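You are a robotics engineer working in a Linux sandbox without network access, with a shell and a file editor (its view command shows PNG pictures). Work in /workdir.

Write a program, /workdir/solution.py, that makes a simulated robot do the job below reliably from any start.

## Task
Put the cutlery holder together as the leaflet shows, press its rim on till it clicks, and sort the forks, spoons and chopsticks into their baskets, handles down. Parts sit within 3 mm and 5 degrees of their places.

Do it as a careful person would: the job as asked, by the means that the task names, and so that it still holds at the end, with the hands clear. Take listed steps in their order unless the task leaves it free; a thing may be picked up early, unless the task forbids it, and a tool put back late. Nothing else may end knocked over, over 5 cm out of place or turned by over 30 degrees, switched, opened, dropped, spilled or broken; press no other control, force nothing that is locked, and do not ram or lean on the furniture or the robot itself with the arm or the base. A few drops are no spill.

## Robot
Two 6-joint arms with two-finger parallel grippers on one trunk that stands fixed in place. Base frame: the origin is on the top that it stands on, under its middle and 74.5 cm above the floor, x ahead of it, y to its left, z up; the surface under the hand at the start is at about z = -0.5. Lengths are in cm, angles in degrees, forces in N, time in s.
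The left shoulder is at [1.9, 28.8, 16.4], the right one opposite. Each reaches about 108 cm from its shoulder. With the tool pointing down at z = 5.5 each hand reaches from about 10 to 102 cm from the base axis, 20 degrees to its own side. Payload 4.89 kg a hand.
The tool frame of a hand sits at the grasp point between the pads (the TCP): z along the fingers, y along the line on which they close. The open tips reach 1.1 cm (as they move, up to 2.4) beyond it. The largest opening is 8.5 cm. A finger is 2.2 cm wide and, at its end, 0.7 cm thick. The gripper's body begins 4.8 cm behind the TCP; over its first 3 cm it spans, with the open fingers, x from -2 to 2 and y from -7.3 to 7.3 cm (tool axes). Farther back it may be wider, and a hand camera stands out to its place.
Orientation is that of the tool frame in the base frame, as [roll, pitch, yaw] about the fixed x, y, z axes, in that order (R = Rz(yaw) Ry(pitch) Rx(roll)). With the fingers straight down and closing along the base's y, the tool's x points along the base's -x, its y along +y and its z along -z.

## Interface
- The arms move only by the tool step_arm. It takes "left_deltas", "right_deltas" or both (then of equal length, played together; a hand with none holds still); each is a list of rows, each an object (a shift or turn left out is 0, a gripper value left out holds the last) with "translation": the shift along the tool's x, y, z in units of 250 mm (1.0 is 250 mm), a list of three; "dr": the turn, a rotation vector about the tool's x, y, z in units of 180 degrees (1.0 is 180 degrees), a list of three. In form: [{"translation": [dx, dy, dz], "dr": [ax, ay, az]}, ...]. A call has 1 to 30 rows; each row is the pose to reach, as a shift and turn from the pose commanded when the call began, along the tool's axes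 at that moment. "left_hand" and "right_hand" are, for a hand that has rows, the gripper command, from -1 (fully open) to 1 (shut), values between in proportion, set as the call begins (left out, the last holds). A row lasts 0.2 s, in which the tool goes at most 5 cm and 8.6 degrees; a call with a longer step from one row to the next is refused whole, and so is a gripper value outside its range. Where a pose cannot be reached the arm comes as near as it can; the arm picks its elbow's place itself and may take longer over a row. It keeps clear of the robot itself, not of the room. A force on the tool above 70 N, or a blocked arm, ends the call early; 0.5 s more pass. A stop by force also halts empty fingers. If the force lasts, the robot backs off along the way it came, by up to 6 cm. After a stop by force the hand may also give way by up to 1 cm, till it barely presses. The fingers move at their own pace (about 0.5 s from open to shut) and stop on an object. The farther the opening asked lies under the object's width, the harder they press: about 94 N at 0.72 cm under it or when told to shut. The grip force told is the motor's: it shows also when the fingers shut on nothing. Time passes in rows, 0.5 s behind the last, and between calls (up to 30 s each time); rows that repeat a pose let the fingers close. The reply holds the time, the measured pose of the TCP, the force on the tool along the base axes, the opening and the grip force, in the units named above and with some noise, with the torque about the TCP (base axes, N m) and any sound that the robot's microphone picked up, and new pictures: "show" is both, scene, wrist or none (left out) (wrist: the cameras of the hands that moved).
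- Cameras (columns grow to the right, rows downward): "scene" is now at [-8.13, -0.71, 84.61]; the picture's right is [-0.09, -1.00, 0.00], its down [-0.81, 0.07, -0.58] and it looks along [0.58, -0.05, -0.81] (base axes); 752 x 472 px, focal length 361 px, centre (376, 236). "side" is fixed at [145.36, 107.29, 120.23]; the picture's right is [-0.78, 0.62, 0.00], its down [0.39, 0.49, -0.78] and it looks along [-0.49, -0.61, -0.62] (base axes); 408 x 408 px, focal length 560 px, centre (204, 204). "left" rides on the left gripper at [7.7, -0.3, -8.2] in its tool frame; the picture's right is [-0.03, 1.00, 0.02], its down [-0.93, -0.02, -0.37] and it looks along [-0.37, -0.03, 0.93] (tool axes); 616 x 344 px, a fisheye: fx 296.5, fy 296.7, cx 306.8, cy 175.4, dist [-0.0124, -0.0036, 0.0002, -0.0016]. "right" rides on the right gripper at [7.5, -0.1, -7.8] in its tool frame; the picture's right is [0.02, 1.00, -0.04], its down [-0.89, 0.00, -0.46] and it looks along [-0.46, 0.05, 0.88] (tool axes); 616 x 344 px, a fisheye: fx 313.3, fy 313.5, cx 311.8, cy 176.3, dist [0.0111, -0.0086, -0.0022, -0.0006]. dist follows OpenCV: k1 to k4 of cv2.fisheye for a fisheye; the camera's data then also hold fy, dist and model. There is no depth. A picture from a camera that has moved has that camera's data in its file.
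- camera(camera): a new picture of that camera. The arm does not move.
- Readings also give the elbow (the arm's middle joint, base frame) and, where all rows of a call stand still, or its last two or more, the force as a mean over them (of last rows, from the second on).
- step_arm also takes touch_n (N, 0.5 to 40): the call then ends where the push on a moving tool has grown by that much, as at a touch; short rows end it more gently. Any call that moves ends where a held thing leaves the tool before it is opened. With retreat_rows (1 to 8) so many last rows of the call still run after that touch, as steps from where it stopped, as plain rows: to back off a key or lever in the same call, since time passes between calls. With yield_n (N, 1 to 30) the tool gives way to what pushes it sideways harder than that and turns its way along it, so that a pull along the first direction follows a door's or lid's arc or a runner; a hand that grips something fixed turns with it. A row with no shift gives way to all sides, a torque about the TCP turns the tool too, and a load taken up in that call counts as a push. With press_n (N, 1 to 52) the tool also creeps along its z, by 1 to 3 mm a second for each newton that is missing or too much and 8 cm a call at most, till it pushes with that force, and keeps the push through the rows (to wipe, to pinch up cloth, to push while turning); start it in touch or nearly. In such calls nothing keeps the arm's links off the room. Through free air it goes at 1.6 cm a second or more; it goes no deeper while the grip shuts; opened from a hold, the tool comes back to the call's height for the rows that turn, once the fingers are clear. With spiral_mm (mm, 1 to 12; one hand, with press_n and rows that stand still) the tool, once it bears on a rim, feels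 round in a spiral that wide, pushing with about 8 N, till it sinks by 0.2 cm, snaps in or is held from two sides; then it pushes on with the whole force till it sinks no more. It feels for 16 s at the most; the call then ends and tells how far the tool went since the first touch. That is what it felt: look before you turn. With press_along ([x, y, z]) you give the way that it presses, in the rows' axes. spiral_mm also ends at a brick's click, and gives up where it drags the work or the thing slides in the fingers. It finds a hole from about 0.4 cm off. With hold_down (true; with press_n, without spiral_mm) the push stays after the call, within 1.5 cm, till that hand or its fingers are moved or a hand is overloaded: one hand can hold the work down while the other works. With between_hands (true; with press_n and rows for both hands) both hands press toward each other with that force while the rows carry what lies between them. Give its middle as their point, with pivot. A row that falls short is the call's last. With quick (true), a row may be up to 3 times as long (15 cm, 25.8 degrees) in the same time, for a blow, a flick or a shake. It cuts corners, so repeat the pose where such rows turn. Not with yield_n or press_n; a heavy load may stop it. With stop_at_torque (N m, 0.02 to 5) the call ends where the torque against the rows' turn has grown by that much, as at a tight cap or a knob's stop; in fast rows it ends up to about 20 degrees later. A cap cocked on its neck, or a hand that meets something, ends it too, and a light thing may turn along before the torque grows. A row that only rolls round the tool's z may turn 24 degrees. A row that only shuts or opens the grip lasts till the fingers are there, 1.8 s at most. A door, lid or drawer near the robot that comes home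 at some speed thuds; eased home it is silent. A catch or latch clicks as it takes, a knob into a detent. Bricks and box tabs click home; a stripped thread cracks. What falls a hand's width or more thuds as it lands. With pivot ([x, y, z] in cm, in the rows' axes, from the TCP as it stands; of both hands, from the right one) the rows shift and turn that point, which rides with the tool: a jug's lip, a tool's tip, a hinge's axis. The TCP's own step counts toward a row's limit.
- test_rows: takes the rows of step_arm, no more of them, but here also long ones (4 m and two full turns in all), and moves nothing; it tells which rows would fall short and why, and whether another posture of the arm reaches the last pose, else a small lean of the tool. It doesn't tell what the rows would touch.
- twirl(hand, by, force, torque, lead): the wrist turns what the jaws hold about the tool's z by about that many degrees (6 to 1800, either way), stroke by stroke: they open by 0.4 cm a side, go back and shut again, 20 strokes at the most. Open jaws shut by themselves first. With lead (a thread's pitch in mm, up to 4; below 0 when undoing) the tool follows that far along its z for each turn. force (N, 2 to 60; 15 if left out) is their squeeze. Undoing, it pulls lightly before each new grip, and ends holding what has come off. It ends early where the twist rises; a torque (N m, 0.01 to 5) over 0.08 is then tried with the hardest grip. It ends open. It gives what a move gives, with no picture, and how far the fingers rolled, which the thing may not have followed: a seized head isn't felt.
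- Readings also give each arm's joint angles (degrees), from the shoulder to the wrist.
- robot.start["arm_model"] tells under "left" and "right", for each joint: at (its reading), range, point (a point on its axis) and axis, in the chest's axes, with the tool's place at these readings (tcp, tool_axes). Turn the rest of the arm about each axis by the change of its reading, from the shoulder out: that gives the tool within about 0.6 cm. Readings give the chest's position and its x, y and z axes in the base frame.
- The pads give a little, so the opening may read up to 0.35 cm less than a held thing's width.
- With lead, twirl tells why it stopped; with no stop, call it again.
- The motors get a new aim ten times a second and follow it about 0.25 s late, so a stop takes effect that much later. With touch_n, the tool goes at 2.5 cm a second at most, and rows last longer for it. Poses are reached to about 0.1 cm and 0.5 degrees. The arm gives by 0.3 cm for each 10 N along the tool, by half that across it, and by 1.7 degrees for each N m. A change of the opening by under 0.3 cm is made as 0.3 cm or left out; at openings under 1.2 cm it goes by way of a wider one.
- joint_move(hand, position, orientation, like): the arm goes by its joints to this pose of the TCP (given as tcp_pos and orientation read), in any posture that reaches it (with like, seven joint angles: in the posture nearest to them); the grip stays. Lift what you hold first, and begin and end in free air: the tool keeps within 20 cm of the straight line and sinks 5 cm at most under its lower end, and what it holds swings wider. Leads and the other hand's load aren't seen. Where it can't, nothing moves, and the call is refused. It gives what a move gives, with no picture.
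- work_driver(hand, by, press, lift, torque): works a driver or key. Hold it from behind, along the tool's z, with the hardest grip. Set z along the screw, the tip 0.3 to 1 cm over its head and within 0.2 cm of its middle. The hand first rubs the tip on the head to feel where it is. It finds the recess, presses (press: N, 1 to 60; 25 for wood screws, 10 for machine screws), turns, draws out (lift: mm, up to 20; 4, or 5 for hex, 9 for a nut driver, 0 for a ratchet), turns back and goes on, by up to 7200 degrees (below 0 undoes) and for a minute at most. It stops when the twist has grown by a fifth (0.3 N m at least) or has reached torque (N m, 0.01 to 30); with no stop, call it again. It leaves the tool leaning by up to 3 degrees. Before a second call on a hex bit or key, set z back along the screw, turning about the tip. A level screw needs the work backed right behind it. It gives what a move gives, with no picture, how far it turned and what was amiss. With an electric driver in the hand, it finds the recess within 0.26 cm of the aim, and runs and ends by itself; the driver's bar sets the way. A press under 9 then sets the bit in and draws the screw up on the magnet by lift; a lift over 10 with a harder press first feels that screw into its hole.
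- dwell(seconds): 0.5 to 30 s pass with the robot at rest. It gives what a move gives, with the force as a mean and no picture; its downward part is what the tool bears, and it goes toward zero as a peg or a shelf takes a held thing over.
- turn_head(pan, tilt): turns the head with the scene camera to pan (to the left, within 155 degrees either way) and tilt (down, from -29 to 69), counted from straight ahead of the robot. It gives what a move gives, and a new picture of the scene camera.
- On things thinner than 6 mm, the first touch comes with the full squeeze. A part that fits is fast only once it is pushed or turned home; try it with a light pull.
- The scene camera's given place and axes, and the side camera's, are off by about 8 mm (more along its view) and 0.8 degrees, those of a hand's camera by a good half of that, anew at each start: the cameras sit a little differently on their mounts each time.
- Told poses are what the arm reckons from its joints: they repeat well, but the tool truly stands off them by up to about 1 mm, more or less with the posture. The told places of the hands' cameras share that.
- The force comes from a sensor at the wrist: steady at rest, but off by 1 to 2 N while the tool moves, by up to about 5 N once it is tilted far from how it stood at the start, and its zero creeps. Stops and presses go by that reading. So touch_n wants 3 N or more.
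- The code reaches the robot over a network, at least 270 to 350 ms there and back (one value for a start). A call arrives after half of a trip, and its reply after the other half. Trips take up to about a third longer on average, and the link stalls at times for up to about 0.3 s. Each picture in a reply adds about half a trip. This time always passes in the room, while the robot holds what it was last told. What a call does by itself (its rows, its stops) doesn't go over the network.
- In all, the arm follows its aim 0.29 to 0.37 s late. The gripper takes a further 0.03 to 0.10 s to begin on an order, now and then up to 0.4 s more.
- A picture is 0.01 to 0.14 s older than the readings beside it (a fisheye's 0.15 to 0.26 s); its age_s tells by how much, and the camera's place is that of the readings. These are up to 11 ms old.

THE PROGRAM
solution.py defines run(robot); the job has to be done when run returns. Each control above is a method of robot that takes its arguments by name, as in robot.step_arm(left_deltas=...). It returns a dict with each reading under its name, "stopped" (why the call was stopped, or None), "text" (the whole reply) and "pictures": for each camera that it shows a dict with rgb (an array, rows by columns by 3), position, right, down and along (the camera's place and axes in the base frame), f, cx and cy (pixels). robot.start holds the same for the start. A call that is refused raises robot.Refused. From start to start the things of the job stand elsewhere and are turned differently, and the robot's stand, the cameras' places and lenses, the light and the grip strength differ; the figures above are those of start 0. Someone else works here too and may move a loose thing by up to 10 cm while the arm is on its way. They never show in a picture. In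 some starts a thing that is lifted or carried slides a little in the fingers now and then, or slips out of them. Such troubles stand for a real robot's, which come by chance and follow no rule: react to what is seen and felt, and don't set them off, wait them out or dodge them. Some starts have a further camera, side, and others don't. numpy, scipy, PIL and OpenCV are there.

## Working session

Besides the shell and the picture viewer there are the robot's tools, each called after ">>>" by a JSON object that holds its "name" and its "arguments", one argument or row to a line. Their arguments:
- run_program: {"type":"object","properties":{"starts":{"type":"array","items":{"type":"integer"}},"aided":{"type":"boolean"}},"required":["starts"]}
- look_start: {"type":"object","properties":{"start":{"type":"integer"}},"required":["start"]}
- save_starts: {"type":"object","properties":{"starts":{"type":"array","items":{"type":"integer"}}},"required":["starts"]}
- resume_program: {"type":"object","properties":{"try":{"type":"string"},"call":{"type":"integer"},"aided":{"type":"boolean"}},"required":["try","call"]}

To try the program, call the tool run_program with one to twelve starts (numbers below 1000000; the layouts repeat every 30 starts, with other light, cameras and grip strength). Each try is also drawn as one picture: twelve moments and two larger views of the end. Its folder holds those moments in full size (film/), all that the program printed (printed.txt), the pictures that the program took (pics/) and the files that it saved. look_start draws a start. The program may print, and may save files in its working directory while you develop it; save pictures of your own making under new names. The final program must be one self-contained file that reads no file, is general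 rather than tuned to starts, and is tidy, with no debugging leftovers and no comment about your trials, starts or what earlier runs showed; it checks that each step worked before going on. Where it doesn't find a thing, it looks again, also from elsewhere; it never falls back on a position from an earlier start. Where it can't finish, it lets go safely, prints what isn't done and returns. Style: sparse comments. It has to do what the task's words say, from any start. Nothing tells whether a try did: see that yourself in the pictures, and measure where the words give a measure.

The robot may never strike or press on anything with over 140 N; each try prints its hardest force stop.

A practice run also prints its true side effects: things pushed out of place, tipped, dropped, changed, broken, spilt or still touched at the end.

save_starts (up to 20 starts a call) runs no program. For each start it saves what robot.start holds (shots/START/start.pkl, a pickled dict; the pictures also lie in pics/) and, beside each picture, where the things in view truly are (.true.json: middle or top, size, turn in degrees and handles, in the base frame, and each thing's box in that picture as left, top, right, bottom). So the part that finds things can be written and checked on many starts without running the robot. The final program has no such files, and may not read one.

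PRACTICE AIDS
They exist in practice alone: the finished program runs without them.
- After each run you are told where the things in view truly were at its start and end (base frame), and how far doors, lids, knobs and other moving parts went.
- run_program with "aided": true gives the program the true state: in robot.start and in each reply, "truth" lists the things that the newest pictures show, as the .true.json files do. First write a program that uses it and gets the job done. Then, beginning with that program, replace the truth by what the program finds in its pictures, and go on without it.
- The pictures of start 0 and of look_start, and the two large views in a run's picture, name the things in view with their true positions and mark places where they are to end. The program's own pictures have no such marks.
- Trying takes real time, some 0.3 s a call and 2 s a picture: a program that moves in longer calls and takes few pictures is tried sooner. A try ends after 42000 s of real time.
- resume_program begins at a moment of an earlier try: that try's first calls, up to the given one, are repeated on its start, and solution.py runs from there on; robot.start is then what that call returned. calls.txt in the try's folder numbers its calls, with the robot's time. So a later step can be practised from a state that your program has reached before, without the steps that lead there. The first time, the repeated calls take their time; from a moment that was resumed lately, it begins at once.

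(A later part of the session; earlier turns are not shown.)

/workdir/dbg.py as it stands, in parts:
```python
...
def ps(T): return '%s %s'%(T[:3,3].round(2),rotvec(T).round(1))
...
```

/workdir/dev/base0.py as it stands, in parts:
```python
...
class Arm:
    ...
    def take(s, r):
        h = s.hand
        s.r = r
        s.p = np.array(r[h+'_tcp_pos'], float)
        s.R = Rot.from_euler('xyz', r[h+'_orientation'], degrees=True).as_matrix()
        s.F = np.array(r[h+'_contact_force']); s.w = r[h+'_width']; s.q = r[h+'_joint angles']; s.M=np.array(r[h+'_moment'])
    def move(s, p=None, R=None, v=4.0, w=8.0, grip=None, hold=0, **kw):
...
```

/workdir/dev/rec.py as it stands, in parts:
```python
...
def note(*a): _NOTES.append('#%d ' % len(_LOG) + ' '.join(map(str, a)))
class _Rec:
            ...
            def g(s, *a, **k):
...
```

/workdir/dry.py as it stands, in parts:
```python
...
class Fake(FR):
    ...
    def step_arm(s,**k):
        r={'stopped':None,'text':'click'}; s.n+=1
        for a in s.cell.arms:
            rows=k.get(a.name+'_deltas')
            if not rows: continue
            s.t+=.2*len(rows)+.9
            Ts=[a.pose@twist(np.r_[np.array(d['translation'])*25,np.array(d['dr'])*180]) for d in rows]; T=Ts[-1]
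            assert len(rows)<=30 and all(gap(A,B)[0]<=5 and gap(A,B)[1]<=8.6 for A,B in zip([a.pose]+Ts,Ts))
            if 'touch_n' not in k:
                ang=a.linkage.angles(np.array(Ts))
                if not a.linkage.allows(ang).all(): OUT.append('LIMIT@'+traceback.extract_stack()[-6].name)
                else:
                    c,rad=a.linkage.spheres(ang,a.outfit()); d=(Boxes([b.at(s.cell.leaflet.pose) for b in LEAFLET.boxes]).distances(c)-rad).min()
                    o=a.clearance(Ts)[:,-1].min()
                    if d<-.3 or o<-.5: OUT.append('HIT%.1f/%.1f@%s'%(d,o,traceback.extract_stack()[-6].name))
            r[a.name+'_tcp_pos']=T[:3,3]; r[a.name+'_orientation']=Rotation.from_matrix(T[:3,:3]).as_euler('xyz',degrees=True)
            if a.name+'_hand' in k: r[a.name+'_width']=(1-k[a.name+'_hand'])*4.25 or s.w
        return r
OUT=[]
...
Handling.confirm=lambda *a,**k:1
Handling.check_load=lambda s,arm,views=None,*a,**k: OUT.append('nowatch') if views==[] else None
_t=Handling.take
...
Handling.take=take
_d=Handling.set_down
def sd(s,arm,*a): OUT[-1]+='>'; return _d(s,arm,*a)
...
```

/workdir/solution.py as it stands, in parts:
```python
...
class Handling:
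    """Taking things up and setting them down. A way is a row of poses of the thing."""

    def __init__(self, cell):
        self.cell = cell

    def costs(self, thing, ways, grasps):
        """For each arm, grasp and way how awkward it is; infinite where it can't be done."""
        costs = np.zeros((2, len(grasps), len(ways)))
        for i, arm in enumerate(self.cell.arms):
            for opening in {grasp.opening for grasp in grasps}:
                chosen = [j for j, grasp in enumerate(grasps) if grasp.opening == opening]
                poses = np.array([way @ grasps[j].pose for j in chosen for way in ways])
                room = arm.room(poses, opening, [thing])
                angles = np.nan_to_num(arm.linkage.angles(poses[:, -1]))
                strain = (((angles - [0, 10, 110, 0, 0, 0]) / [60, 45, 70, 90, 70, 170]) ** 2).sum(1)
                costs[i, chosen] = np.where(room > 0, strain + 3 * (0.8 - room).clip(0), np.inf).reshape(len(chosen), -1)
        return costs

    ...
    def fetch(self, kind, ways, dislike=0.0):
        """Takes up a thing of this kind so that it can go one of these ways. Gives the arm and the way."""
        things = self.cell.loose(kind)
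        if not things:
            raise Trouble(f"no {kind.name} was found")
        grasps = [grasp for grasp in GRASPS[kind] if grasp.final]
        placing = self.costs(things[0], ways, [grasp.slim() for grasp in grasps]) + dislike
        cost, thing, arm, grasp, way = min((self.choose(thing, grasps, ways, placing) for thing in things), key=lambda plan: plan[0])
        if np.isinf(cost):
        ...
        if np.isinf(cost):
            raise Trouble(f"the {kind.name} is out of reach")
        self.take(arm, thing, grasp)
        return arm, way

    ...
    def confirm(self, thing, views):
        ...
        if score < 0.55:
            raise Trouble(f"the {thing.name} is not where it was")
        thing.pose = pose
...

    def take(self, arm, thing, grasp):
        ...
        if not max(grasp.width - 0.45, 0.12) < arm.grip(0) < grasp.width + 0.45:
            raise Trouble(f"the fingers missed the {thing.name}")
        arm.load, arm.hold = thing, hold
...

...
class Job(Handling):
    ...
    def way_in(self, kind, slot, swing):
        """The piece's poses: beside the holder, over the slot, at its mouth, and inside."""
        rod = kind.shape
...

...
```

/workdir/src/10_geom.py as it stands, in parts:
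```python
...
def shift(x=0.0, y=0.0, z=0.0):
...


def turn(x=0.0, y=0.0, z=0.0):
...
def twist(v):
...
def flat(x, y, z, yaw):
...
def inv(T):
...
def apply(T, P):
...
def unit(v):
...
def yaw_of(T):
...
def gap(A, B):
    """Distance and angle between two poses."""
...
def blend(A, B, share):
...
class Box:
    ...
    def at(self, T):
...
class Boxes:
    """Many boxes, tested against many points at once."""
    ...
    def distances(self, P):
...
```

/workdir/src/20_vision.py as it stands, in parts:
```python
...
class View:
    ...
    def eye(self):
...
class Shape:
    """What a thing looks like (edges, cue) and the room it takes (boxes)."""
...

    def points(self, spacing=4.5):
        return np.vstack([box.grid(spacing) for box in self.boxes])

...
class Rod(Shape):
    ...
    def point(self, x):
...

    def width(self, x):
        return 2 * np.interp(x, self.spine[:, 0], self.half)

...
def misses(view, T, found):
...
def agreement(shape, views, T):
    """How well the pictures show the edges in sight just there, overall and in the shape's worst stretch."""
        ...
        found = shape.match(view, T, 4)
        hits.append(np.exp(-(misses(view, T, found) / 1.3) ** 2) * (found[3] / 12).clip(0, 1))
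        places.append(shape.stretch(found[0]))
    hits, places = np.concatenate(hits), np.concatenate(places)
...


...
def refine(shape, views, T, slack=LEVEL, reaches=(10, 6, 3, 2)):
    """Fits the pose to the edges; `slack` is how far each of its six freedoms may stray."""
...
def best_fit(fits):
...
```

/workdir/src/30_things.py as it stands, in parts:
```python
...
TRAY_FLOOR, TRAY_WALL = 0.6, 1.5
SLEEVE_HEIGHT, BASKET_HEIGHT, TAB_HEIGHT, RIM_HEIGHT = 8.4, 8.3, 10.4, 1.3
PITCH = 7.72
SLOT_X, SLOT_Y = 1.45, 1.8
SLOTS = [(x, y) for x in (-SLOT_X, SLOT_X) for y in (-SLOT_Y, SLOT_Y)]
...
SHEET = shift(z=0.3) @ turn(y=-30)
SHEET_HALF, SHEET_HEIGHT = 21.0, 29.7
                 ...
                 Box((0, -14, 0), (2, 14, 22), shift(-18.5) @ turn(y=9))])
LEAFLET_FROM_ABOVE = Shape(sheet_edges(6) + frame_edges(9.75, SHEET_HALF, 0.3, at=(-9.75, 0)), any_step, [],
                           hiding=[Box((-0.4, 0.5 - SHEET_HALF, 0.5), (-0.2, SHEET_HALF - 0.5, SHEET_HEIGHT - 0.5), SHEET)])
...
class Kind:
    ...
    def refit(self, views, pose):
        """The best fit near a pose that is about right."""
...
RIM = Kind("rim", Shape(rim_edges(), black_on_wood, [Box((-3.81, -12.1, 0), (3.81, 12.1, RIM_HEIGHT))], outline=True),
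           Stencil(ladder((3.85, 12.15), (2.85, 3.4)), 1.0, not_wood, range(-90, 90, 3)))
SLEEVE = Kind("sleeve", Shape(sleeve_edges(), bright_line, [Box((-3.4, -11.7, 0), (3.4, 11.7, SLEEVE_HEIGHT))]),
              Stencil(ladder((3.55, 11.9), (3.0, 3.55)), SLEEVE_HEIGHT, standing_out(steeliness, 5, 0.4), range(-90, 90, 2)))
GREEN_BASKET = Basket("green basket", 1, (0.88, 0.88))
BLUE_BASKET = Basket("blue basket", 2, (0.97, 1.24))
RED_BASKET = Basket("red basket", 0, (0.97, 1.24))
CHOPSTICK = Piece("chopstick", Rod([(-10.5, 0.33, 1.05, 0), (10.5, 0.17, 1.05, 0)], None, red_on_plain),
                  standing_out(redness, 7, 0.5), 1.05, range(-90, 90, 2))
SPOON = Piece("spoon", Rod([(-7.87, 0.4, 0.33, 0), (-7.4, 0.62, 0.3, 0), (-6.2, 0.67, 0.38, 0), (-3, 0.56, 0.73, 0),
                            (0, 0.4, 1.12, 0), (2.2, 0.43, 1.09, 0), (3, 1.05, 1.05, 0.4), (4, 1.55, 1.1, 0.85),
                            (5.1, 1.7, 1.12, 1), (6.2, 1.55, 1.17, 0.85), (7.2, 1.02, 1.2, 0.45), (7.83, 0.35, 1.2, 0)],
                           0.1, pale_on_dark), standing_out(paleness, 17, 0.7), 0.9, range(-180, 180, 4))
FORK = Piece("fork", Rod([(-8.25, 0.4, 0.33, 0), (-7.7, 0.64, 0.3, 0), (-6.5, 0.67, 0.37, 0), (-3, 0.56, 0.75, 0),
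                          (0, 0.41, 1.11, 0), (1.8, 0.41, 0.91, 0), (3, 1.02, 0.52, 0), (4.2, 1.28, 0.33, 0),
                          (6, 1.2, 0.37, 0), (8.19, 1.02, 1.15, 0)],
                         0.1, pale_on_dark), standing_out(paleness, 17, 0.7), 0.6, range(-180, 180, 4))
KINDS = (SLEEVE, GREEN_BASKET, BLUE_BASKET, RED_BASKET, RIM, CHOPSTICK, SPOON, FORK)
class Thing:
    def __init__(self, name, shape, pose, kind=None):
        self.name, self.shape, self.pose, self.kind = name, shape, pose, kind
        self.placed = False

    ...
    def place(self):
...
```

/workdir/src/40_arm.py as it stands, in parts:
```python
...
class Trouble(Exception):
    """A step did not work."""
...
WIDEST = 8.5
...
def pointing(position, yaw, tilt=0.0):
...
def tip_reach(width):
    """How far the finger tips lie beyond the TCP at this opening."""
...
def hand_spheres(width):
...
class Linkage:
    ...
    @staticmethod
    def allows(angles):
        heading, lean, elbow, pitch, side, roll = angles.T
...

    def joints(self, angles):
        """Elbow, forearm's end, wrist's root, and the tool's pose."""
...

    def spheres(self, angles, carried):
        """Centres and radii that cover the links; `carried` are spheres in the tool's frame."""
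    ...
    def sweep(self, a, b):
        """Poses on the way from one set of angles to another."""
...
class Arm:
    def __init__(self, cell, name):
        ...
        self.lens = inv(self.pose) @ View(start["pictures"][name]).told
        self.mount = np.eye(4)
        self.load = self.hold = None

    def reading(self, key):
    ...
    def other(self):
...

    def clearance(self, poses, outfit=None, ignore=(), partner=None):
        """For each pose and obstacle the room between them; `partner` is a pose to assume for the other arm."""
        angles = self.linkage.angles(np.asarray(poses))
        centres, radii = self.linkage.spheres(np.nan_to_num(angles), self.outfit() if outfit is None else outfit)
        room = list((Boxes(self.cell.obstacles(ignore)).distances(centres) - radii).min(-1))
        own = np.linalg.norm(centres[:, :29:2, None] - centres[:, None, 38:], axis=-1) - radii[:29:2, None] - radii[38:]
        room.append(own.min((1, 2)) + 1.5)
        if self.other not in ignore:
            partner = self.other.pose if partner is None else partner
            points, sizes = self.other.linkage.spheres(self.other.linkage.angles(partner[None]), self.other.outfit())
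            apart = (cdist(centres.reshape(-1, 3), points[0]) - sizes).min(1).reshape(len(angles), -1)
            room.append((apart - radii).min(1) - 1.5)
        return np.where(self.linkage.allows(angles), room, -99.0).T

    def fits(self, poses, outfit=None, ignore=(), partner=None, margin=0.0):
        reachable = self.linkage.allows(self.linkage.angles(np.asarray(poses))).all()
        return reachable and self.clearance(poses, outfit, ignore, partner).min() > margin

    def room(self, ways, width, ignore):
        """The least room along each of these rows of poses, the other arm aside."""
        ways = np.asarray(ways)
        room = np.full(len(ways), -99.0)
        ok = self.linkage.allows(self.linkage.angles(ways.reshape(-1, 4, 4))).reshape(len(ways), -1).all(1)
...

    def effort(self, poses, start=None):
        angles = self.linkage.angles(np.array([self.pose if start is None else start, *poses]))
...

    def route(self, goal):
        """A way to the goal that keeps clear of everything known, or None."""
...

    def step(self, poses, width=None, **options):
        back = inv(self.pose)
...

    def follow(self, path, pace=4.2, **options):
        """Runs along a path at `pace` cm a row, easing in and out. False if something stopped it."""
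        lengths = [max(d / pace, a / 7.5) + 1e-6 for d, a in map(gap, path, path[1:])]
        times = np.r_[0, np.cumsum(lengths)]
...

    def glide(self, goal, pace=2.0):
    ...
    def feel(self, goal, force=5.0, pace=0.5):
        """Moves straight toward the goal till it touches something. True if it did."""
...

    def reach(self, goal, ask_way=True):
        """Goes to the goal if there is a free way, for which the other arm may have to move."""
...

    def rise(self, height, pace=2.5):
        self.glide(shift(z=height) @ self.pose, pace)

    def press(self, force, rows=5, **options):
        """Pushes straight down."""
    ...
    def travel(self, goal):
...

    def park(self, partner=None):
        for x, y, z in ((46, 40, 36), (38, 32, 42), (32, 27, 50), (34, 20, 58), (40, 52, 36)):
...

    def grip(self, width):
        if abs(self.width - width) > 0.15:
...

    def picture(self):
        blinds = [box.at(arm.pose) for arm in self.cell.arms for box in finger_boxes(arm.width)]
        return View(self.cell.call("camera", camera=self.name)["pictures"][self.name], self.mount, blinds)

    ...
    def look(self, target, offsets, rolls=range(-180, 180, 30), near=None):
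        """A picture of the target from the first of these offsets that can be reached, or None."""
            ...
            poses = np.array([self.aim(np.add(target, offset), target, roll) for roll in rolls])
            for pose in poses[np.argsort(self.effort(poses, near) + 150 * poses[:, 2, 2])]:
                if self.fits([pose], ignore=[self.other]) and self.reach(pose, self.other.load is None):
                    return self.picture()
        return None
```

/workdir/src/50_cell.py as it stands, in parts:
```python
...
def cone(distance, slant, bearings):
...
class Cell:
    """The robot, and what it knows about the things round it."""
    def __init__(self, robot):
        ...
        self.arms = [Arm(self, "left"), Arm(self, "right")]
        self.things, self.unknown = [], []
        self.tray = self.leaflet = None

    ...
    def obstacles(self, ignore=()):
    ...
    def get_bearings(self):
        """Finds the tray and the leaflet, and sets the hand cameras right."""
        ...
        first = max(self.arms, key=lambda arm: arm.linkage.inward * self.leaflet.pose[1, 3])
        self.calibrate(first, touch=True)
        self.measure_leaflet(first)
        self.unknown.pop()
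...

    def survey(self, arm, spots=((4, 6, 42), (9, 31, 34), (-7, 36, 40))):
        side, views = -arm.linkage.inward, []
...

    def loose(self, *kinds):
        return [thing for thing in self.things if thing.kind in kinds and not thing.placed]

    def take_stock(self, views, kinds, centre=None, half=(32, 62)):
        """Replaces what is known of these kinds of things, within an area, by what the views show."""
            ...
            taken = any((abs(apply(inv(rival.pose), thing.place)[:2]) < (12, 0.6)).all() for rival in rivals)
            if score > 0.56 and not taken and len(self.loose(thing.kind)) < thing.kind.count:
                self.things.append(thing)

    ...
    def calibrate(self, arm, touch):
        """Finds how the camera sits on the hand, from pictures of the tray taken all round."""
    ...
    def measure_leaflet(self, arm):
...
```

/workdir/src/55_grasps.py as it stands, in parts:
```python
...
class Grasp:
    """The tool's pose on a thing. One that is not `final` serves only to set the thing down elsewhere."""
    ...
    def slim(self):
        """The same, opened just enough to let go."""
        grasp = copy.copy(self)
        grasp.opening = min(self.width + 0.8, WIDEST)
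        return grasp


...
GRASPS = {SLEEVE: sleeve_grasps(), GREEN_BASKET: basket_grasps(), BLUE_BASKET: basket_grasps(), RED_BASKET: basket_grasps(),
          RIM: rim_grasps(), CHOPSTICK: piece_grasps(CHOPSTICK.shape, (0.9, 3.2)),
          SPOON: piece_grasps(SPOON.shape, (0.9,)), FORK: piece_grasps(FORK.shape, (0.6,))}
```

```bash
cd /workdir
python - <<'E'
p='/workdir/src/40_arm.py'; s=open(p).read()
a=s.index('    def clearance('); b=s.index('    def effort(')
s=s[:a]+'''    def clearance(self, poses, outfit=None, ignore=(), partner=None):
        """For each pose and obstacle the room between them; `partner` is a pose to assume for the other arm."""
        angles = self.linkage.angles(np.asarray(poses))
        centres, radii = self.linkage.spheres(np.nan_to_num(angles), self.outfit() if outfit is None else outfit)
        room = list((Boxes(self.cell.obstacles(ignore)).distances(centres) - radii).min(-1))
        own = np.linalg.norm(centres[:, :29:2, None] - centres[:, None, 38:], axis=-1) - radii[:29:2, None] - radii[38:]
        partner = self.other.pose if partner is None else partner
        points, sizes = self.other.linkage.spheres(self.other.linkage.angles(partner[None]), self.other.outfit())
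        apart = (cdist(centres.reshape(-1, 3), points[0]) - sizes).min(1).reshape(len(angles), -1) - radii
        return np.where(self.linkage.allows(angles), [*room, own.min((1, 2)) + 1.5, apart.min(1) - 1.5], -99.0).T

    def room(self, ways, width, ignore=()):
        """The least room along each of these rows of poses, with the other arm at rest."""
        ways = np.asarray(ways)
        room = np.full(len(ways), -99.0)
        ok = self.linkage.allows(self.linkage.angles(ways.reshape(-1, 4, 4)), 3).reshape(len(ways), -1).all(1)
        if ok.any():
            each = self.clearance(ways[ok].reshape(-1, 4, 4), hand_spheres(width), ignore, self.other.rest)
            room[ok] = each.reshape(ok.sum(), -1).min(1)
        return room

'''+s[b:]
a=s.index('    def allows('); b=s.index('    def joints(')
s=s[:a]+'''    def allows(angles, spare=0):
        heading, lean, elbow, pitch, side, roll = angles.T
        turns = np.array([heading, lean - 10, elbow - 87, lean + elbow + pitch - 103, side, roll]).T
        return (abs(turns) < np.subtract([120, 75, 69, 160, 70, 173], spare)).all(-1)

'''+s[b:]
a=s.index('    def route('); b=s.index('    def step(')
s=s[:a]+'''    def route(self, goal, margin):
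        """A way to the goal that keeps clear of everything known, or None."""
        ends = np.array([self.pose, goal])
        first, last = self.linkage.angles(ends)
        outfit = self.outfit()
        room = self.clearance(ends, outfit)
        if room[1].min() < -0.5:
            return None
        needed = np.minimum(np.where(room > -99, room, margin).min(0) - 0.2, margin)
        detours = [[]]
        for lift in (3, 8, 14, 22):
            raised = ends.copy()
            raised[:, 2, 3] = ends[:, 2, 3].max() + lift
            above = self.linkage.angles(raised)
            detours += [above[:1], above[1:], above]
        for spread in np.linspace(0.2, 1.5, 250):
            shares = np.sort(self.cell.random.random(2))[:, None]
            detours.append(first + shares * (last - first) + spread * self.cell.random.normal([0, -8, 0, 0, 0, 0], [15, 12, 12, 25, 20, 35], (2, 6)))
        for detour in detours:
            stops = np.array([first, *detour, last])
            if self.linkage.allows(stops[1:]).all():
                path = np.concatenate([self.linkage.sweep(a, b) for a, b in zip(stops, stops[1:])])
                if all((self.clearance(part, outfit) >= needed).all() for part in (path[1::6], path[1:])):
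                    return path
        return None

'''+s[b:]
a=s.index('    def reach('); b=s.index('    def rise(')
s=s[:a]+'''    def go(self, goal):
        for margin, pace in ((2.0, 4.2), (0.5, 2.0)):
            path = self.route(goal, margin)
            if path is not None:
                if not self.follow(path, pace):
                    raise Trouble(f"the {self.name} arm met something")
                return True
        return False

    def park(self):
        return gap(self.pose, self.rest)[0] < 1 or self.go(self.rest)

    def reach(self, goal):
        """Goes to the goal if there is a free way. The other arm makes room first."""
        self.other.park()
        return self.go(goal)

'''+s[b:]
a=s.index('    def park(self, partner'); b=s.index('    def grip(')
s=s[:a]+s[b:]
s=s.replace('''            for pose in poses[np.argsort(self.effort(poses, near) + 150 * poses[:, 2, 2])]:
                if self.fits([pose], ignore=[self.other]) and self.reach(pose, self.other.load is None):
''','''            poses = poses[self.room(poses[:, None], self.width) > 0.5]
            for pose in poses[np.argsort(self.effort(poses, near) + 150 * poses[:, 2, 2])[:2]]:
                if self.reach(pose):
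''')
s=s.replace('''        self.mount = np.eye(4)
''','''        self.mount = np.eye(4)
        self.rest = self.linkage.joints(np.array([[0, -12, 55, 0, 0, 0]]))[3][0]
''')
s=s.replace("lengths = [max(d / pace, a / 7.5) + 1e-6","lengths = [max(d / pace, a / min(7.5, 1.5 + 1.5 * pace)) + 1e-6")
s=s.replace("self.mount, blinds)","self.mount, blinds + self.cell.screens)")
open(p,'w').write(s)

p='/workdir/src/50_cell.py'; s=open(p).read()
s=s.replace("self.things, self.unknown = [], []","self.things, self.unknown, self.screens = [], [], []")
s=s.replace('''        self.calibrate(first, touch=True)
''','''        first.other.park()
        self.calibrate(first, touch=True)
''') if 0 else s
a=s.index('    def survey('); b=s.index('    def loose(')
s=s[:a]+'''    def survey(self, arm, turn_by=0):
        side, views = -arm.linkage.inward, []
        arm.grip(WIDEST)
        for x, y, height in ((4, 6, 42), (9, 31, 34), (-7, 36, 40)):
            offsets = cone(height, 20, [turn_by * side]) if turn_by else []
            offsets += cone(height, 10, [180]) + cone(height, 25, [-90 * side, 180]) + cone(height + 5, 40, [-90 * side, -135 * side])
            views.append(arm.look(apply(self.tray.pose, (x, side * y, 0)), offsets))
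        return [view for view in views if view]

    def look_again(self, turn_by):
        self.unknown.append(Box((-16, -65, 0), (30, 65, 11.5), self.tray.pose))
        try:
            views = [view for arm in self.arms for view in self.survey(arm, turn_by)]
        finally:
            self.unknown.pop()
        self.take_stock(views, [kind for kind in KINDS if self.wanted(kind)])

    def wanted(self, kind):
        return kind.count - sum(thing.kind is kind and thing.placed for thing in self.things)

'''+s[b:]
s=s.replace("len(self.loose(thing.kind)) < thing.kind.count","len(self.loose(thing.kind)) < self.wanted(thing.kind)")
open(p,'w').write(s)

p='/workdir/src/20_vision.py'; s=open(p).read()
s=s.replace('''        hits.append(np.exp(-(misses(view, T, found) / 1.3) ** 2) * (found[3] / 12).clip(0, 1))
''','''        leeway = (0.08 * view.focal[0] / np.linalg.norm(apply(T, found[0]) - view.eye, axis=1)).clip(1.3, 3)
        hits.append(np.exp(-(misses(view, T, found) / leeway) ** 2) * (found[3] / 12).clip(0, 1))
''')
s=s.replace('''    def points(self, spacing''','''    def on_any_ground(self):
        shape = copy.copy(self)
        shape.cue = any_step
        return shape

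    def points(self, spacing''')
open(p,'w').write(s)
E
cat > src/60_job.py <<'E'


# ---------------------------------------------------------------- handling

class Plan:
    """Which arm takes which thing how, and the way (a row of its poses) that it then goes."""

    def __init__(self, cost=np.inf, thing=None, arm=None, grasp=None, way=None):
        self.cost, self.thing, self.arm, self.grasp, self.way = cost, thing, arm, grasp, way

    def __lt__(self, other):
        return self.cost < other.cost

    def __bool__(self):
        return bool(np.isfinite(self.cost))


def way_down(pose, height=7):
    return np.array([shift(z=height) @ pose, pose])


class Handling:
    """Taking things up and setting them down."""

    def __init__(self, cell):
        self.cell = cell

    def costs(self, thing, ways, grasps):
        """For each arm, grasp and way how awkward it is; infinite where it can't be done."""
        costs = np.zeros((2, len(grasps), len(ways))) + [[grasp.cost] for grasp in grasps]
        for i, arm in enumerate(self.cell.arms):
            for opening in {grasp.opening for grasp in grasps}:
                chosen = [j for j, grasp in enumerate(grasps) if grasp.opening == opening]
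                poses = np.array([way @ grasps[j].pose for j in chosen for way in ways])
                room = arm.room(poses, opening, [thing, "mat"])
                angles = np.nan_to_num(arm.linkage.angles(poses[:, -1]))
                strain = (((angles - [0, 10, 110, 0, 0, 0]) / [60, 45, 70, 90, 70, 170]) ** 2).sum(1)
                costs[i, chosen] += np.where(room > 0, strain + 3 * (0.8 - room).clip(0), np.inf).reshape(len(chosen), -1)
        return costs

    def grip_frame(self, thing):
        """The thing's pose, raised as far as needed to keep the finger tips off what it lies on."""
        ground = min(self.cell.level, apply(thing.pose, thing.shape.points())[:, 2].min())
        return shift(z=max(0, ground - thing.place[2] - 0.05)) @ thing.pose

    def choose(self, thing, grasps, ways, way_costs):
        total = self.costs(thing, [way_down(self.grip_frame(thing))], grasps) + way_costs
        i, j, k = np.unravel_index(total.argmin(), total.shape)
        return Plan(total.min(), thing, self.cell.arms[i], grasps[j], ways[k])

    def plans(self, kind, ways, dislike):
        """The best direct plan; failing that, the best plan to lay a thing where it can be taken better."""
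        things = self.cell.loose(kind)
        if not things:
            raise Trouble(f"no {kind.name} was found")
        final = [grasp for grasp in GRASPS[kind] if grasp.final]
        placing = self.costs(things[0], ways, [grasp.slim() for grasp in final]) + dislike
        direct, detour = min(self.choose(thing, final, ways, placing) for thing in things), Plan()
        for thing in [] if direct else things:
            spots = self.free_spots(thing)
            if spots:
                onward = (self.costs(thing, spots, final) + placing.min(2, keepdims=True)).min((0, 1))
                best = np.argsort(onward)[:12]
                spots = [spots[k] for k in best]
                detour = min(detour, self.choose(thing, GRASPS[kind], spots, self.costs(thing, spots, GRASPS[kind]) + onward[best]))
        return direct, detour

    def free_spots(self, thing):
        tray, points = self.cell.tray.pose, thing.shape.points(2)
        others = Boxes([box.at(other.pose) for other in self.cell.things if other is not thing for box in other.shape.boxes])
        spots = [flat(x, y, 0, yaw) for x in (12, 15, -9.5) for y in (0, -8, 8) for yaw in range(0, 360, 30)]
        return [way_down(tray @ spot) for spot in spots
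                if others.distances(apply(tray @ spot, points)).min() > 2 and abs(apply(spot, points)[:, 0] - 3).max() < 16]

    def fetch(self, kind, ways, dislike=0.0):
        """Takes up a thing of this kind so that it can go one of these ways."""
        for _ in range(4):
            direct, detour = self.plans(kind, ways, dislike)
            if direct:
                self.take(direct)
                return direct.arm, direct.way
            if detour:
                self.take(detour)
                self.set_down(detour.arm, detour.way[-1] @ detour.grasp.pose)
            else:
                self.make_room(lambda: min(self.plans(kind, ways, dislike)))
        raise Trouble(f"the {kind.name} is out of reach")

    def inspect(self, arm, target, tool, distance=25):
        arm.grip(WIDEST)
        across = yaw_of(tool @ turn(z=90))
        offsets = sorted(cone(distance, 22, (across, across + 180)), key=lambda offset: np.linalg.norm(target + offset - arm.linkage.base))
        offsets += cone(distance + 5, 5, [180]) + cone(distance + 5, 30, (180, 90, -90)) + cone(distance + 5, 50, (90, -90, 135, -135))
        view = arm.look(target, offsets, near=tool)
        if view is None:
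            raise Trouble(f"the {arm.name} camera cannot get a close look")
        return view

    def confirm(self, thing, views):
        pose, score = thing.kind.refit(views, thing.pose)
        if score < 0.55 or agreement(thing.shape, views[-1:], pose) < 0.4:
            raise Trouble(f"the {thing.name} is not where it was")
        thing.pose = pose
        return score

    def take(self, plan):
        arm, thing, grasp = plan.arm, plan.thing, plan.grasp
        views = [self.inspect(arm, apply(thing.pose, (0, 0, thing.shape.boxes[0].high[2])), thing.pose @ grasp.pose)]
        self.confirm(thing, views)
        arm.grip(grasp.opening)
        arm.travel(shift(z=5.5) @ self.grip_frame(thing) @ grasp.pose)
        self.confirm(thing, views + [arm.picture()])
        frame = self.grip_frame(thing)
        arm.glide(frame @ shift(z=3.4) @ grasp.pose)
        if not arm.feel(frame @ grasp.pose) or gap(arm.pose, frame @ grasp.pose)[0] < 0.35:
            arm.hold, arm.source = inv(arm.pose) @ thing.pose, arm.pose
            if max(grasp.width - 0.45, 0.15) < arm.grip(0) < grasp.width + 0.45:
                arm.load = thing
                arm.rise(4)
                return
        arm.grip(grasp.opening)
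        arm.rise(7)
        raise Trouble(f"the fingers missed the {thing.name}")

    def set_down(self, arm, tool):
        arm.travel(shift(z=5) @ tool)
        arm.feel(tool, 4)
        self.let_go(arm)

    def let_go(self, arm):
        thing = arm.load
        thing.pose, arm.load = arm.pose @ arm.hold, None
        arm.grip(min(arm.width + 1.5, WIDEST))
        arm.rise(6)

    def check_load(self, arm):
        """Sees how the load now sits between the fingers."""
        views, thing, pose = [arm.picture()], arm.load, arm.pose @ arm.hold
        shape = thing.shape.on_any_ground() if isinstance(thing.kind, Piece) else thing.shape
        slack = (1, 0.15, 0.5, 2, 8, 1) if abs(arm.hold[1, 1]) > 0.7 else (0.3, 1, 1, 5, 1, 1)
        fits = [refine(shape, views, pose, slack, reaches) for reaches in ((5, 3, 2), (9, 6, 3, 2), (16, 10, 6, 3, 2))]
        if best_fit(fits)[1] < 0.7:
            fits += [refine(shape, views, arm.pose @ twist([x, 0, z + 1, 0, pitch, 0]) @ shift(z=-1) @ arm.hold, slack, (10, 6, 3, 2))
                     for x in (-0.6, 0, 0.6) for z in (-0.6, 0, 0.6) for pitch in (-20, -10, 0, 10, 20)]
        seen, score = best_fit(fits)
        note('load', thing.name, ps(inv(pose) @ seen), '%.2f' % score, len(fits))
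        if score < 0.45:
            raise Trouble(f"the {thing.name} is not in the hand as it was")
        arm.hold = inv(arm.pose) @ seen

    def make_room(self, replan):
        """Slides the leaflet's stand aside, to where it hinders the arms least."""
        cell, options = self.cell, []
        start = cell.leaflet.pose
        for distance in (6, -6, 11, -11, 16, -16, 21, -21):
            goal = shift(*distance * cell.tray.pose[:3, 1]) @ start
            if abs(goal[1, 3]) < 13 and self.plan_slide(goal):
                cell.leaflet.pose = goal
                rest = [self.choose(thing, GRASPS[thing.kind], [None], 0).cost for thing in cell.loose(*KINDS)]
                options.append(Plan(replan().cost + np.minimum(rest, 10).sum() + abs(distance) / 8, way=goal))
                cell.leaflet.pose = start
        if not min(options, default=None):
            raise Trouble("there is no room to work")
        self.slide_leaflet(min(options).way)

    def plan_slide(self, goal):
        cell, leaflet = self.cell, self.cell.leaflet
        start, costs = leaflet.pose, 0
        way = [blend(start, goal, share) for share in np.linspace(0, 1, 5)]
        foot = Boxes([LEAFLET_FOOT.at(pose) for pose in way])
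        if any(foot.distances(apply(thing.pose, thing.shape.points(2))).min() < 0.3 for thing in cell.loose(*KINDS)):
            return Plan()
        for leaflet.pose in way:
            costs = costs + self.costs(None, [leaflet.pose @ SHEET @ way_down(np.eye(4), 6)], LEAFLET_GRASPS)
        leaflet.pose = start
        i, j, _ = np.unravel_index(costs.argmin(), costs.shape)
        return Plan(costs.min(), leaflet, cell.arms[i], LEAFLET_GRASPS[j], way)

    def slide_leaflet(self, goal):
        plan = self.plan_slide(goal)
        if not plan:
            raise Trouble("the leaflet cannot be moved")
        arm, leaflet, grasp = plan.arm, plan.thing, plan.grasp
        tool = leaflet.pose @ SHEET @ grasp.pose
        away = shift(*6 * (leaflet.pose @ SHEET)[:3, 2])
        arm.grip(grasp.opening)
        arm.travel(away @ tool)
        if not arm.feel(tool, 4):
            arm.grip(0)
            arm.rise(0.4)
            note('lifted', arm.reading('contact_force'), arm.reading('moment'))
            arm.feel(shift(z=0.4) @ goal @ SHEET @ grasp.pose, 15)
            arm.feel(shift(z=-0.4) @ arm.pose, 15)
            leaflet.pose = shift(*(arm.pose - tool)[:2, 3]) @ leaflet.pose
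            arm.grip(grasp.opening)
        arm.glide(away @ arm.pose)
        note('leaflet', ps(leaflet.pose))
        arm.grip(WIDEST)
        self.cell.measure_leaflet(arm)
        note('leaflet', ps(leaflet.pose))


# ---------------------------------------------------------------- the job

class Job(Handling):
    def __init__(self, cell):
        super().__init__(cell)
        self.holder = None
        self.troubles = 0

    def attempt(self, step, check, tries=5):
        """Repeats a step till the check finds it done."""
        reason = None
        for _ in range(tries):
            try:
                if reason:
                    self.tidy_up()
                    if check():
                        return
                    self.cell.look_again(130 * self.troubles)
                    self.troubles += 1
                step()
                if check():
                    return
                reason = Trouble("it did not end in its place")
            except Trouble as trouble:
                reason = trouble
            note('RETRY', reason)
            print('retry:', reason)
        raise reason

    def tidy_up(self):
        for arm in self.cell.arms:
            if arm.load:
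                self.set_down(arm, arm.source)
            if arm.pose[2, 3] < self.cell.level + 16:
                arm.go(shift(z=self.cell.level + 17 - arm.pose[2, 3]) @ arm.pose)

    def nearest_arm(self, place):
        return min(self.cell.arms, key=lambda arm: np.linalg.norm(arm.pose[:3, 3] - place))

    def settle(self, kind, pose, shape):
        """Notes that a thing of this kind is in its place."""
        cell = self.cell
        cell.things = [thing for thing in cell.things if thing not in cell.loose(kind) or gap(thing.pose, pose)[0] > 3]
        cell.things.append(Thing(kind.name, shape, pose, kind, placed=True))

    def place_part(self, kind, target, height):
        arm, (high, low) = self.fetch(kind, [way_down(target @ flat(0, 0, height, yaw), 2.5) for yaw in (0, 180)])

        def standoff():
            return (arm.pose @ arm.hold)[2, 3] - target[2, 3]

        def lower():
            arm.feel(shift(z=-standoff() - 0.4) @ arm.pose, 6)
            note('seat', ps(inv(target) @ arm.pose @ arm.hold), arm.reading('contact_force'))

        arm.travel(high @ inv(arm.hold))
        for _ in range(3):
            self.check_load(arm)
            arm.glide(low @ inv(arm.hold), 1)
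            arm.step([low @ inv(arm.hold)] * 2)
            lower()
            if standoff() > 0.45:
                arm.press(12, spiral_mm=4)
                lower()
            if standoff() < 0.45:
                return self.let_go(arm)
            arm.rise(height + 2.5 - standoff(), 1)
        raise Trouble(f"the {kind.name} does not go into its place")

    def part_is_home(self, kind, target):
        arm = self.nearest_arm(target[:3, 3])
        top = apply(target, (0, 0, kind.shape.boxes[0].high[2]))
        arm.grip(WIDEST)
        views = [arm.look(top, cone(22, 20, bearings) + cone(28, 20, bearings)) for bearings in ((150, -150, 90), (-60, 60, -90))]
        pose, score = best_fit(refine(kind.shape, [view for view in views if view], target, (1, 1, 0.5, 2, 0.5, 5), reaches)
                               for reaches in ((3, 2), (6, 4, 3, 2)))
        off = apply(pose, (0, 0, kind.shape.boxes[0].high[2])) - top
        note('home', kind.name, off, ps(inv(target) @ pose), '%.2f' % score)
        if score < 0.5 or np.linalg.norm(off) > 0.4 or gap(pose, target)[1] > 3:
            return False
        self.settle(kind, flat(*(top + off)[:2], target[2, 3], yaw_of(pose)), kind.shape)
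        return True

    def fit_part(self, kind, target, height):
        self.attempt(lambda: self.place_part(kind, target, height), lambda: self.part_is_home(kind, target))
        return self.cell.things[-1].pose

    def press_rim(self, rim):
        arm = self.nearest_arm(rim[:3, 3])
        arm.grip(6.0)
        for y in (0, -PITCH, PITCH):
            tools = [rim @ pointing((0, y, RIM_HEIGHT + tip_reach(6)), yaw) for yaw in (90, -90)]
            tool = tools[arm.effort(tools).argmin()]
            arm.travel(shift(z=4) @ tool)
            arm.feel(shift(z=-0.5) @ tool, 4)
            note('rim', ps(inv(tool) @ arm.pose), arm.reading('contact_force'))
            for force in (20, 30, 40, 50)[:2 if y else 4]:
                if "heard" in arm.press(force, 10):
                    break
            note('rim', force, ps(inv(tool) @ arm.pose), arm.reading('contact_force'))
            arm.rise(4)

    def way_in(self, kind, slot, swing, lean):
        """The piece's poses: beside the holder, over the slot, at its mouth, and inside."""
        depth = 7.3 if kind is CHOPSTICK else 5.2
        return np.array([slot @ shift(x, 0, BASKET_HEIGHT + z) @ turn(x=-tilt) @ turn(z=swing) @ kind.shape.upright()
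                         for x, z, tilt in ((8.5, 3.2, lean), (0, 3.2, lean), (0, -0.5, lean), (0, -depth, 0))])

    def place_piece(self, kind, slot, lean):
        swings = np.array([0, 4, 10, 20, 30, -10, -20])
        arm, (beside, over, mouth, inside) = self.fetch(kind, [self.way_in(kind, slot, swing, lean) for swing in swings], abs(swings) / 4)
        arm.travel(beside @ inv(arm.hold))
        for _ in range(2):
            self.check_load(arm)
            arm.glide(beside @ inv(arm.hold))
            arm.glide(over @ inv(arm.hold))
            if not arm.feel(mouth @ inv(arm.hold)):
                arm.feel(inside @ inv(arm.hold))
            note('in', ps(inv(inside) @ arm.pose @ arm.hold), arm.reading('contact_force'), arm.width)
            if gap(arm.pose @ arm.hold, inside)[0] < 1.5:
                self.cell.things.remove(arm.load)
                arm.load = None
                arm.grip(arm.width + 0.8)
                return arm.glide(shift(*-7 * unit(arm.pose[:3, 2] * [1, 1, 0])) @ arm.pose, 1.2)
            arm.glide(over @ inv(arm.hold), 1)
            arm.glide(beside @ inv(arm.hold))
        raise Trouble(f"the {kind.name} does not go into its slot")

    def piece_is_home(self, kind, slot):
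        arm, length = self.nearest_arm(slot[:3, 3]), np.ptp(kind.shape.spine[:, 0])
        arm.grip(WIDEST)
        view = arm.look(apply(slot, (0, 0, length - 3)), cone(20, 60, (15, -15)) + cone(22, 48, (15, -15, 35, -35)) + cone(25, 35, (0, 40, -40)))
        poses = [slot @ twist([0, 0, 4.5, x, y, 0]) @ shift(z=SLOT_FLOOR - 4.5) @ kind.shape.upright() for x in (-5, -2.5, 0, 2.5, 5) for y in (-3, 3)]
        pose, score = best_fit(refine(kind.shape.on_any_ground(), [view], T, (1, 0.2, 0.2, 15, 2, 2), (8, 5, 3, 2)) for T in poses if view)
        end = apply(inv(slot) @ pose, kind.shape.spine[0]) - [0, 0, SLOT_FLOOR]
        note('stands', end, apply(inv(slot) @ pose, kind.shape.spine[-1]), '%.2f' % score)
        half = (0.3, 0.3) if kind is CHOPSTICK else (0.5, 1.2)
        self.settle(kind, slot, Shape([], None, [Box((-half[0], -half[1], 0), (*half, length + SLOT_FLOOR))]))
        return True

    def do(self):
        cell = self.cell
        cell.get_bearings()
        note([t.name for t in self.cell.things], ps(cell.leaflet.pose))
        leaflet_home = cell.leaflet.pose
        holder = self.fit_part(SLEEVE, cell.tray.pose @ shift(z=TRAY_FLOOR), 1.5)
        cell.screens.append(Box((-3.3, -11.7, 0), (3.3, 11.7, 8.0), holder))
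        baskets = [self.fit_part(kind, holder @ shift(y=y), SLEEVE_HEIGHT + 0.5)
                   for kind, y in ((GREEN_BASKET, -PITCH), (BLUE_BASKET, 0), (RED_BASKET, PITCH))]
        self.press_rim(self.fit_part(RIM, holder @ shift(z=RIM_SEAT), 3.1))
        for kind, basket in zip((CHOPSTICK, SPOON, FORK), baskets):
            for x, y in SLOTS:
                slot, lean = basket @ shift(x, y), 7 * (y > 0 and kind is not CHOPSTICK)
                done = []
                self.attempt(lambda: done.append(self.place_piece(kind, slot, lean)), lambda: done and self.piece_is_home(kind, slot))
        if gap(cell.leaflet.pose, leaflet_home)[0] > 1:
            self.slide_leaflet(leaflet_home)
        for arm in self.cell.arms:
            arm.park()


def run(robot):
    Job(Cell(robot)).do()
E
python - <<'E'
p='/workdir/src/30_things.py'; s=open(p).read()
s=s.replace('''kind=None):
        self.name, self.shape, self.pose, self.kind = name, shape, pose, kind
        self.placed = False''','''kind=None, placed=False):
        self.name, self.shape, self.pose, self.kind, self.placed = name, shape, pose, kind, placed''')
s=s.replace("PITCH = 7.72\n","RIM_SEAT, SLOT_FLOOR = 7.8, 0.4\nPITCH = 7.72\n")
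s=s.replace("LEAFLET_FROM_ABOVE =","LEAFLET_FOOT = Box((-19.5, -SHEET_HALF, 0), (0, SHEET_HALF, 3))\nLEAFLET_FROM_ABOVE =",1)
open(p,'w').write(s)
p='/workdir/src/20_vision.py'; s=open(p).read()
s=s.replace('''    def width(self, x):''','''    def upright(self):
        """Its pose when it stands on the handle's end, with its upper face toward +x."""
        end = self.spine[0]
        run, _, rise = self.point(0) - end
        return turn(z=180) @ turn(y=np.degrees(np.arctan2(rise, run)) - 90) @ shift(*-end)

    def width(self, x):''')
open(p,'w').write(s)
p='/workdir/src/55_grasps.py'; s=open(p).read()
s=s.replace("        grasp.opening = min(self.width + 0.8, WIDEST)\n","        grasp.opening, grasp.cost = min(self.width + 0.8, WIDEST), 0.0\n")
s+='''LEAFLET_GRASPS = [Grasp((-0.1, y, SHEET_HEIGHT - 3), yaw, tilt, 0.2, 5.0, abs(y) / 4 + abs(tilt) / 30)
                  for y in (0, 3, -3) for yaw in (90, -90) for tilt in (0, 20, -20, 35, -35, 50, -50)]
'''
open(p,'w').write(s)
p='/workdir/src/40_arm.py'; s=open(p).read()
s=s.replace("self.load = self.hold = None","self.load = self.hold = self.source = None")
open(p,'w').write(s)
p='/workdir/dry.py'; s=open(p).read()
a=s.index('Handling.check_load'); b=s.index('_d=Handling')
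s=s[:a]+'''Handling.check_load=lambda *a,**k:None
import dbg
dbg.refine=lambda shape,views,T,*a,**k:(T,1.0 if views else 0)
_ml=Cell.measure_leaflet
def ml(s,*a): T=s.leaflet.pose; _ml(s,*a); s.leaflet.pose=T
Cell.measure_leaflet=ml
_sl=Handling.slide_leaflet
def sl(s,g): OUT.append('SLIDE%+.0f'%(g[1,3]-s.cell.leaflet.pose[1,3])); s.cell.robot.w=.2; _sl(s,g)
Handling.slide_leaflet=sl
_t=Handling.take
def take(s,p):
    s.cell.robot.w=p.grasp.width; OUT.append('%s%s%d'%(p.thing.name[:2],p.arm.name[0].upper(),-round(np.degrees(np.arcsin(p.grasp.pose[2,0]))))); _t(s,p)
Handling.take=take
Job.attempt=lambda s,step,check,**k:(step(),check() or OUT.append('TROUBLE-check'))
'''+s[b:]
s=s.replace("'text':'click'","'text':'','heard':'snap'")
open(p,'w').write(s)
E
cat > dry.sh <<'E'
#!/bin/bash
export OMP_NUM_THREADS=1 OPENBLAS_NUM_THREADS=1; cd /workdir
echo ${@:-$(seq 0 29)} | xargs -n 1 -P 2 timeout 250 python dry.py | sort -n > v/dry.txt
grep -c . v/dry.txt; grep -E 'TROUBLE|HIT|LIMIT' v/dry.txt | sed -E 's/^([0-9]+) .*( [^ ]+ [^ ]+ \[from)/\1 ..\2/' | cut -c1-400
grep -oE '^[0-9]+|SLIDE[^ ]*|cpu.*' v/dry.txt | tr '\n' ' '
E
./dry.sh
```

```text
30
1 slR0 grR0 blL0 reR-20 riR0 chL-55 chL-55 chR12>chR-55 chR12>chR-55 spL25 spL25 spR-12>spL45 SLIDE+6 HIT-0.4/23.4@rise spR-55 foL35 foL-55 foR-55 foR0>foL45 SLIDE-6 HIT-0.4/17.6@rise | 999s cpu 14
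2 slR0 grR-35 blR0 reL0 riR0 chR45 chL-55 chL-55 chR0>chL-55 spL25 spL-35 spR0>spL45 spR0>spL35 foL25 foL25 foR0>foL35 SLIDE+11 HIT-0.4/26.6@rise foR0>foL45 SLIDE-11 HIT-0.4/16.1@rise | 1045s cpu 12
3 slL-20 SLIDE-11 HIT-0.4/8.9@rise grL0 blL0 reR0 riL0 chL-55 chL-55 chR-55 chR12>chL-55 spL25 spL-45 spL0>spL45 spR0>spL25 foL-25 foL25 foR12>foL35 foR0>foL25 SLIDE+11 HIT-0.4/19.5@rise | 1064s cpu 17
4 .. grL0 blR-35 [from [[ -7.  -6. 115. -32. -19.  -1.]] leaflet 1.4 to [[-40. -15. 128. -35.  -4.  -6.]] leaflet 0.9] TROUBLE the right arm has no free way ['fit_part', '<lambda>', '<lambda>', 'place_part', 'fetch', 'take', 'take', 'tr', 'travel'] | 93s cpu 6
6 slR0 grL-35 blR0 reR0 riL0 chR25 chR25 chR35 chL25>chR35 spR-25 spR-35 spR25 spR-25>spR45 foR-45>foL-55 foR-55 foR0>foR45 SLIDE-11 HIT-0.4/29.8@rise foL25 SLIDE+11 HIT-0.4/19.2@rise | 1000s cpu 14
7 slL0 grR0 blL-35 reR0 riL0 chR35 chR45 chR25 chR25 spR45 spR-55 spR0>spR45 SLIDE-16 HIT-0.4/6.8@rise spL45 foL25 foL-45 foL0>foL45 foR35>foL45 SLIDE+16 HIT-0.4/19.2@rise | 955s cpu 10
8 slL0 grR0 blL20>blL0 reR0 riL0 chR25 chR35 chR25 chR25 spR-45 spR-55 spR45 SLIDE-11 HIT-0.4/31.6@rise spL45 foL-35 foL45 foL-35 foR0>foL45 SLIDE+11 HIT-0.4/20.7@rise | 906s cpu 8
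9 slL0 grL0 TROUBLE the left camera cannot get a close look ['fit_part', '<lambda>', '<lambda>', 'place_part', 'fetch', 'take', 'take', 'inspect'] | 32s cpu 2
10 .. chR35 chL-55 [from [[ 24. -22. 134.  -8. -12.  -4.]] leaflet 0.5 to [[ 54.  -1. 140. -45. -36. -31.]] leaflet 0.9] TROUBLE the left arm has no free way ['<lambda>', '<lambda>', 'place_piece', 'fetch', 'take', 'take', 'tr', 'travel'] | 384s cpu 4
11 .. chR25 chL-55 [from [[ 25. -21. 133.  -0. -11.  -4.]] leaflet 0.7 to [[ 45.   6. 133. -43. -38. -33.]] leaflet 1.1] TROUBLE the left arm has no free way ['<lambda>', '<lambda>', 'place_piece', 'fetch', 'take', 'take', 'tr', 'travel'] | 379s cpu 4
14 slL0 grR0 blR0 reL0 riL0 chR35 chR35 chR12>chR45 chR25>chR45 spR45 spR-55 spR12>spR45 SLIDE-11 HIT-0.4/28.2@rise spL25 foL25 foL25 foR0>foL25 foR0>foL25 SLIDE+11 HIT-0.4/17.4@rise | 1010s cpu 13
15 .. chR45 chL-55 [from [[  9. -18. 131.  -4.   2.  14.]] leaflet 1.8 to [[ 48.   0. 139. -43. -38. -33.]] leaflet 1.8] TROUBLE the left arm has no free way ['<lambda>', '<lambda>', 'place_piece', 'fetch', 'take', 'take', 'tr', 'travel'] | 341s cpu 4
16 slL0 grR-20 blR0 reL0 riR0 chL-55 chL35 chL0>chL-55 chL0>chL-55 spL35 spL25 spL0>spL45 SLIDE+11 HIT-0.4/12.5@rise spR-35 foL35 foR-55 foR45 foL0>foL45 SLIDE-11 HIT-0.4/23.1@rise | 981s cpu 13
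17 .. riR0 chR-55 [from [[ -6. -15. 129.  -8.  -1.  -3.]] leaflet 1.4 to [[-47.  -2. 143. -40.  41.  38.]] leaflet 1.8] TROUBLE the right arm has no free way ['<lambda>', '<lambda>', 'place_piece', 'fetch', 'take', 'take', 'tr', 'travel'] | 245s cpu 3
18 slL0 grR0 blR0 reL0 riL0 chR-55 chL-55 chR0>chR-55 chL0>chL-55 spL0>spL45 spL0>spL45 spR12>spL-55 spR0>spL45 foL0>foL35 foR0>foL45 foR-12>foL-55 SLIDE-6 HIT-0.4/5.8@rise foL45 SLIDE+6 HIT-0.4/10.9@rise | 1179s cpu 19
19 slR0 grR0 blR0 TROUBLE the right camera cannot get a close look ['fit_part', '<lambda>', '<lambda>', 'place_part', 'fetch', 'take', 'take', 'inspect'] | 72s cpu 0
20 slR0 grR0 blL0 reR-20 riL0 chR25 chR25 chR12>chR25 chR12>chR25 spR25 spR-25 spR25 SLIDE-6 HIT-0.4/25.6@rise spL-45 foL25 foL25 foR12>foL45 SLIDE+6 HIT-0.4/19.8@rise foR-45 | 928s cpu 15
21 slL0 grR0 blL0 reR0 riL0 chR45 chR45 chL12>chR-55 chL12>chR-55 spR45 spR-55 spR35 SLIDE-11 HIT-0.4/13.0@rise spL0>spL35 foL25 foL-55 foR12>foL25 foR0>foL35 SLIDE+11 HIT-0.4/23.5@rise | 1053s cpu 14
27 slR0 grL20 blR0 reL0 riL0 chR35 chR35 chR0>chR35 chR12>chR-55 spR-45 spR-55 spR45 SLIDE-11 HIT-0.4/18.0@rise spL25 foL25 foL-55 foL25 foL25>foL25 SLIDE+11 HIT-0.4/28.6@rise | 950s cpu 11
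29 .. blL0 reR20 [from [[  1. -16. 126. -21. -44. -24.]] leaflet 0.9 to [[-84. -44. 145.  -3.  20. -99.]] leaflet 1.1] TROUBLE the right arm has no free way ['fit_part', '<lambda>', '<lambda>', 'place_part', 'fetch', 'take', 'take', 'tr', 'travel'] | 129s cpu 13
0 cpu 8 1 SLIDE+6 SLIDE-6 cpu 14 2 SLIDE+11 SLIDE-11 cpu 12 3 SLIDE-11 SLIDE+11 cpu 17 4 cpu 6 5 cpu 17 6 SLIDE-11 SLIDE+11 cpu 14 7 SLIDE-16 SLIDE+16 cpu 10 8 SLIDE-11 SLIDE+11 cpu 8 9 cpu 2 10 cpu 4 11 cpu 4 12 cpu 9 13 cpu 15 14 SLIDE-11 SLIDE+11 cpu 13 15 cpu 4 16 SLIDE+11 SLIDE-11 cpu 13 17 cpu 3 18 SLIDE-6 SLIDE+6 cpu 19 19 cpu 0 20 SLIDE-6 SLIDE+6 cpu 15 21 SLIDE-11 SLIDE+11 cpu 14 22 cpu 7 23 cpu 9 24 cpu 5 25 cpu 8 26 cpu 11 27 SLIDE-11 SLIDE+11 cpu 11 28 cpu 9 29 cpu 13 
```

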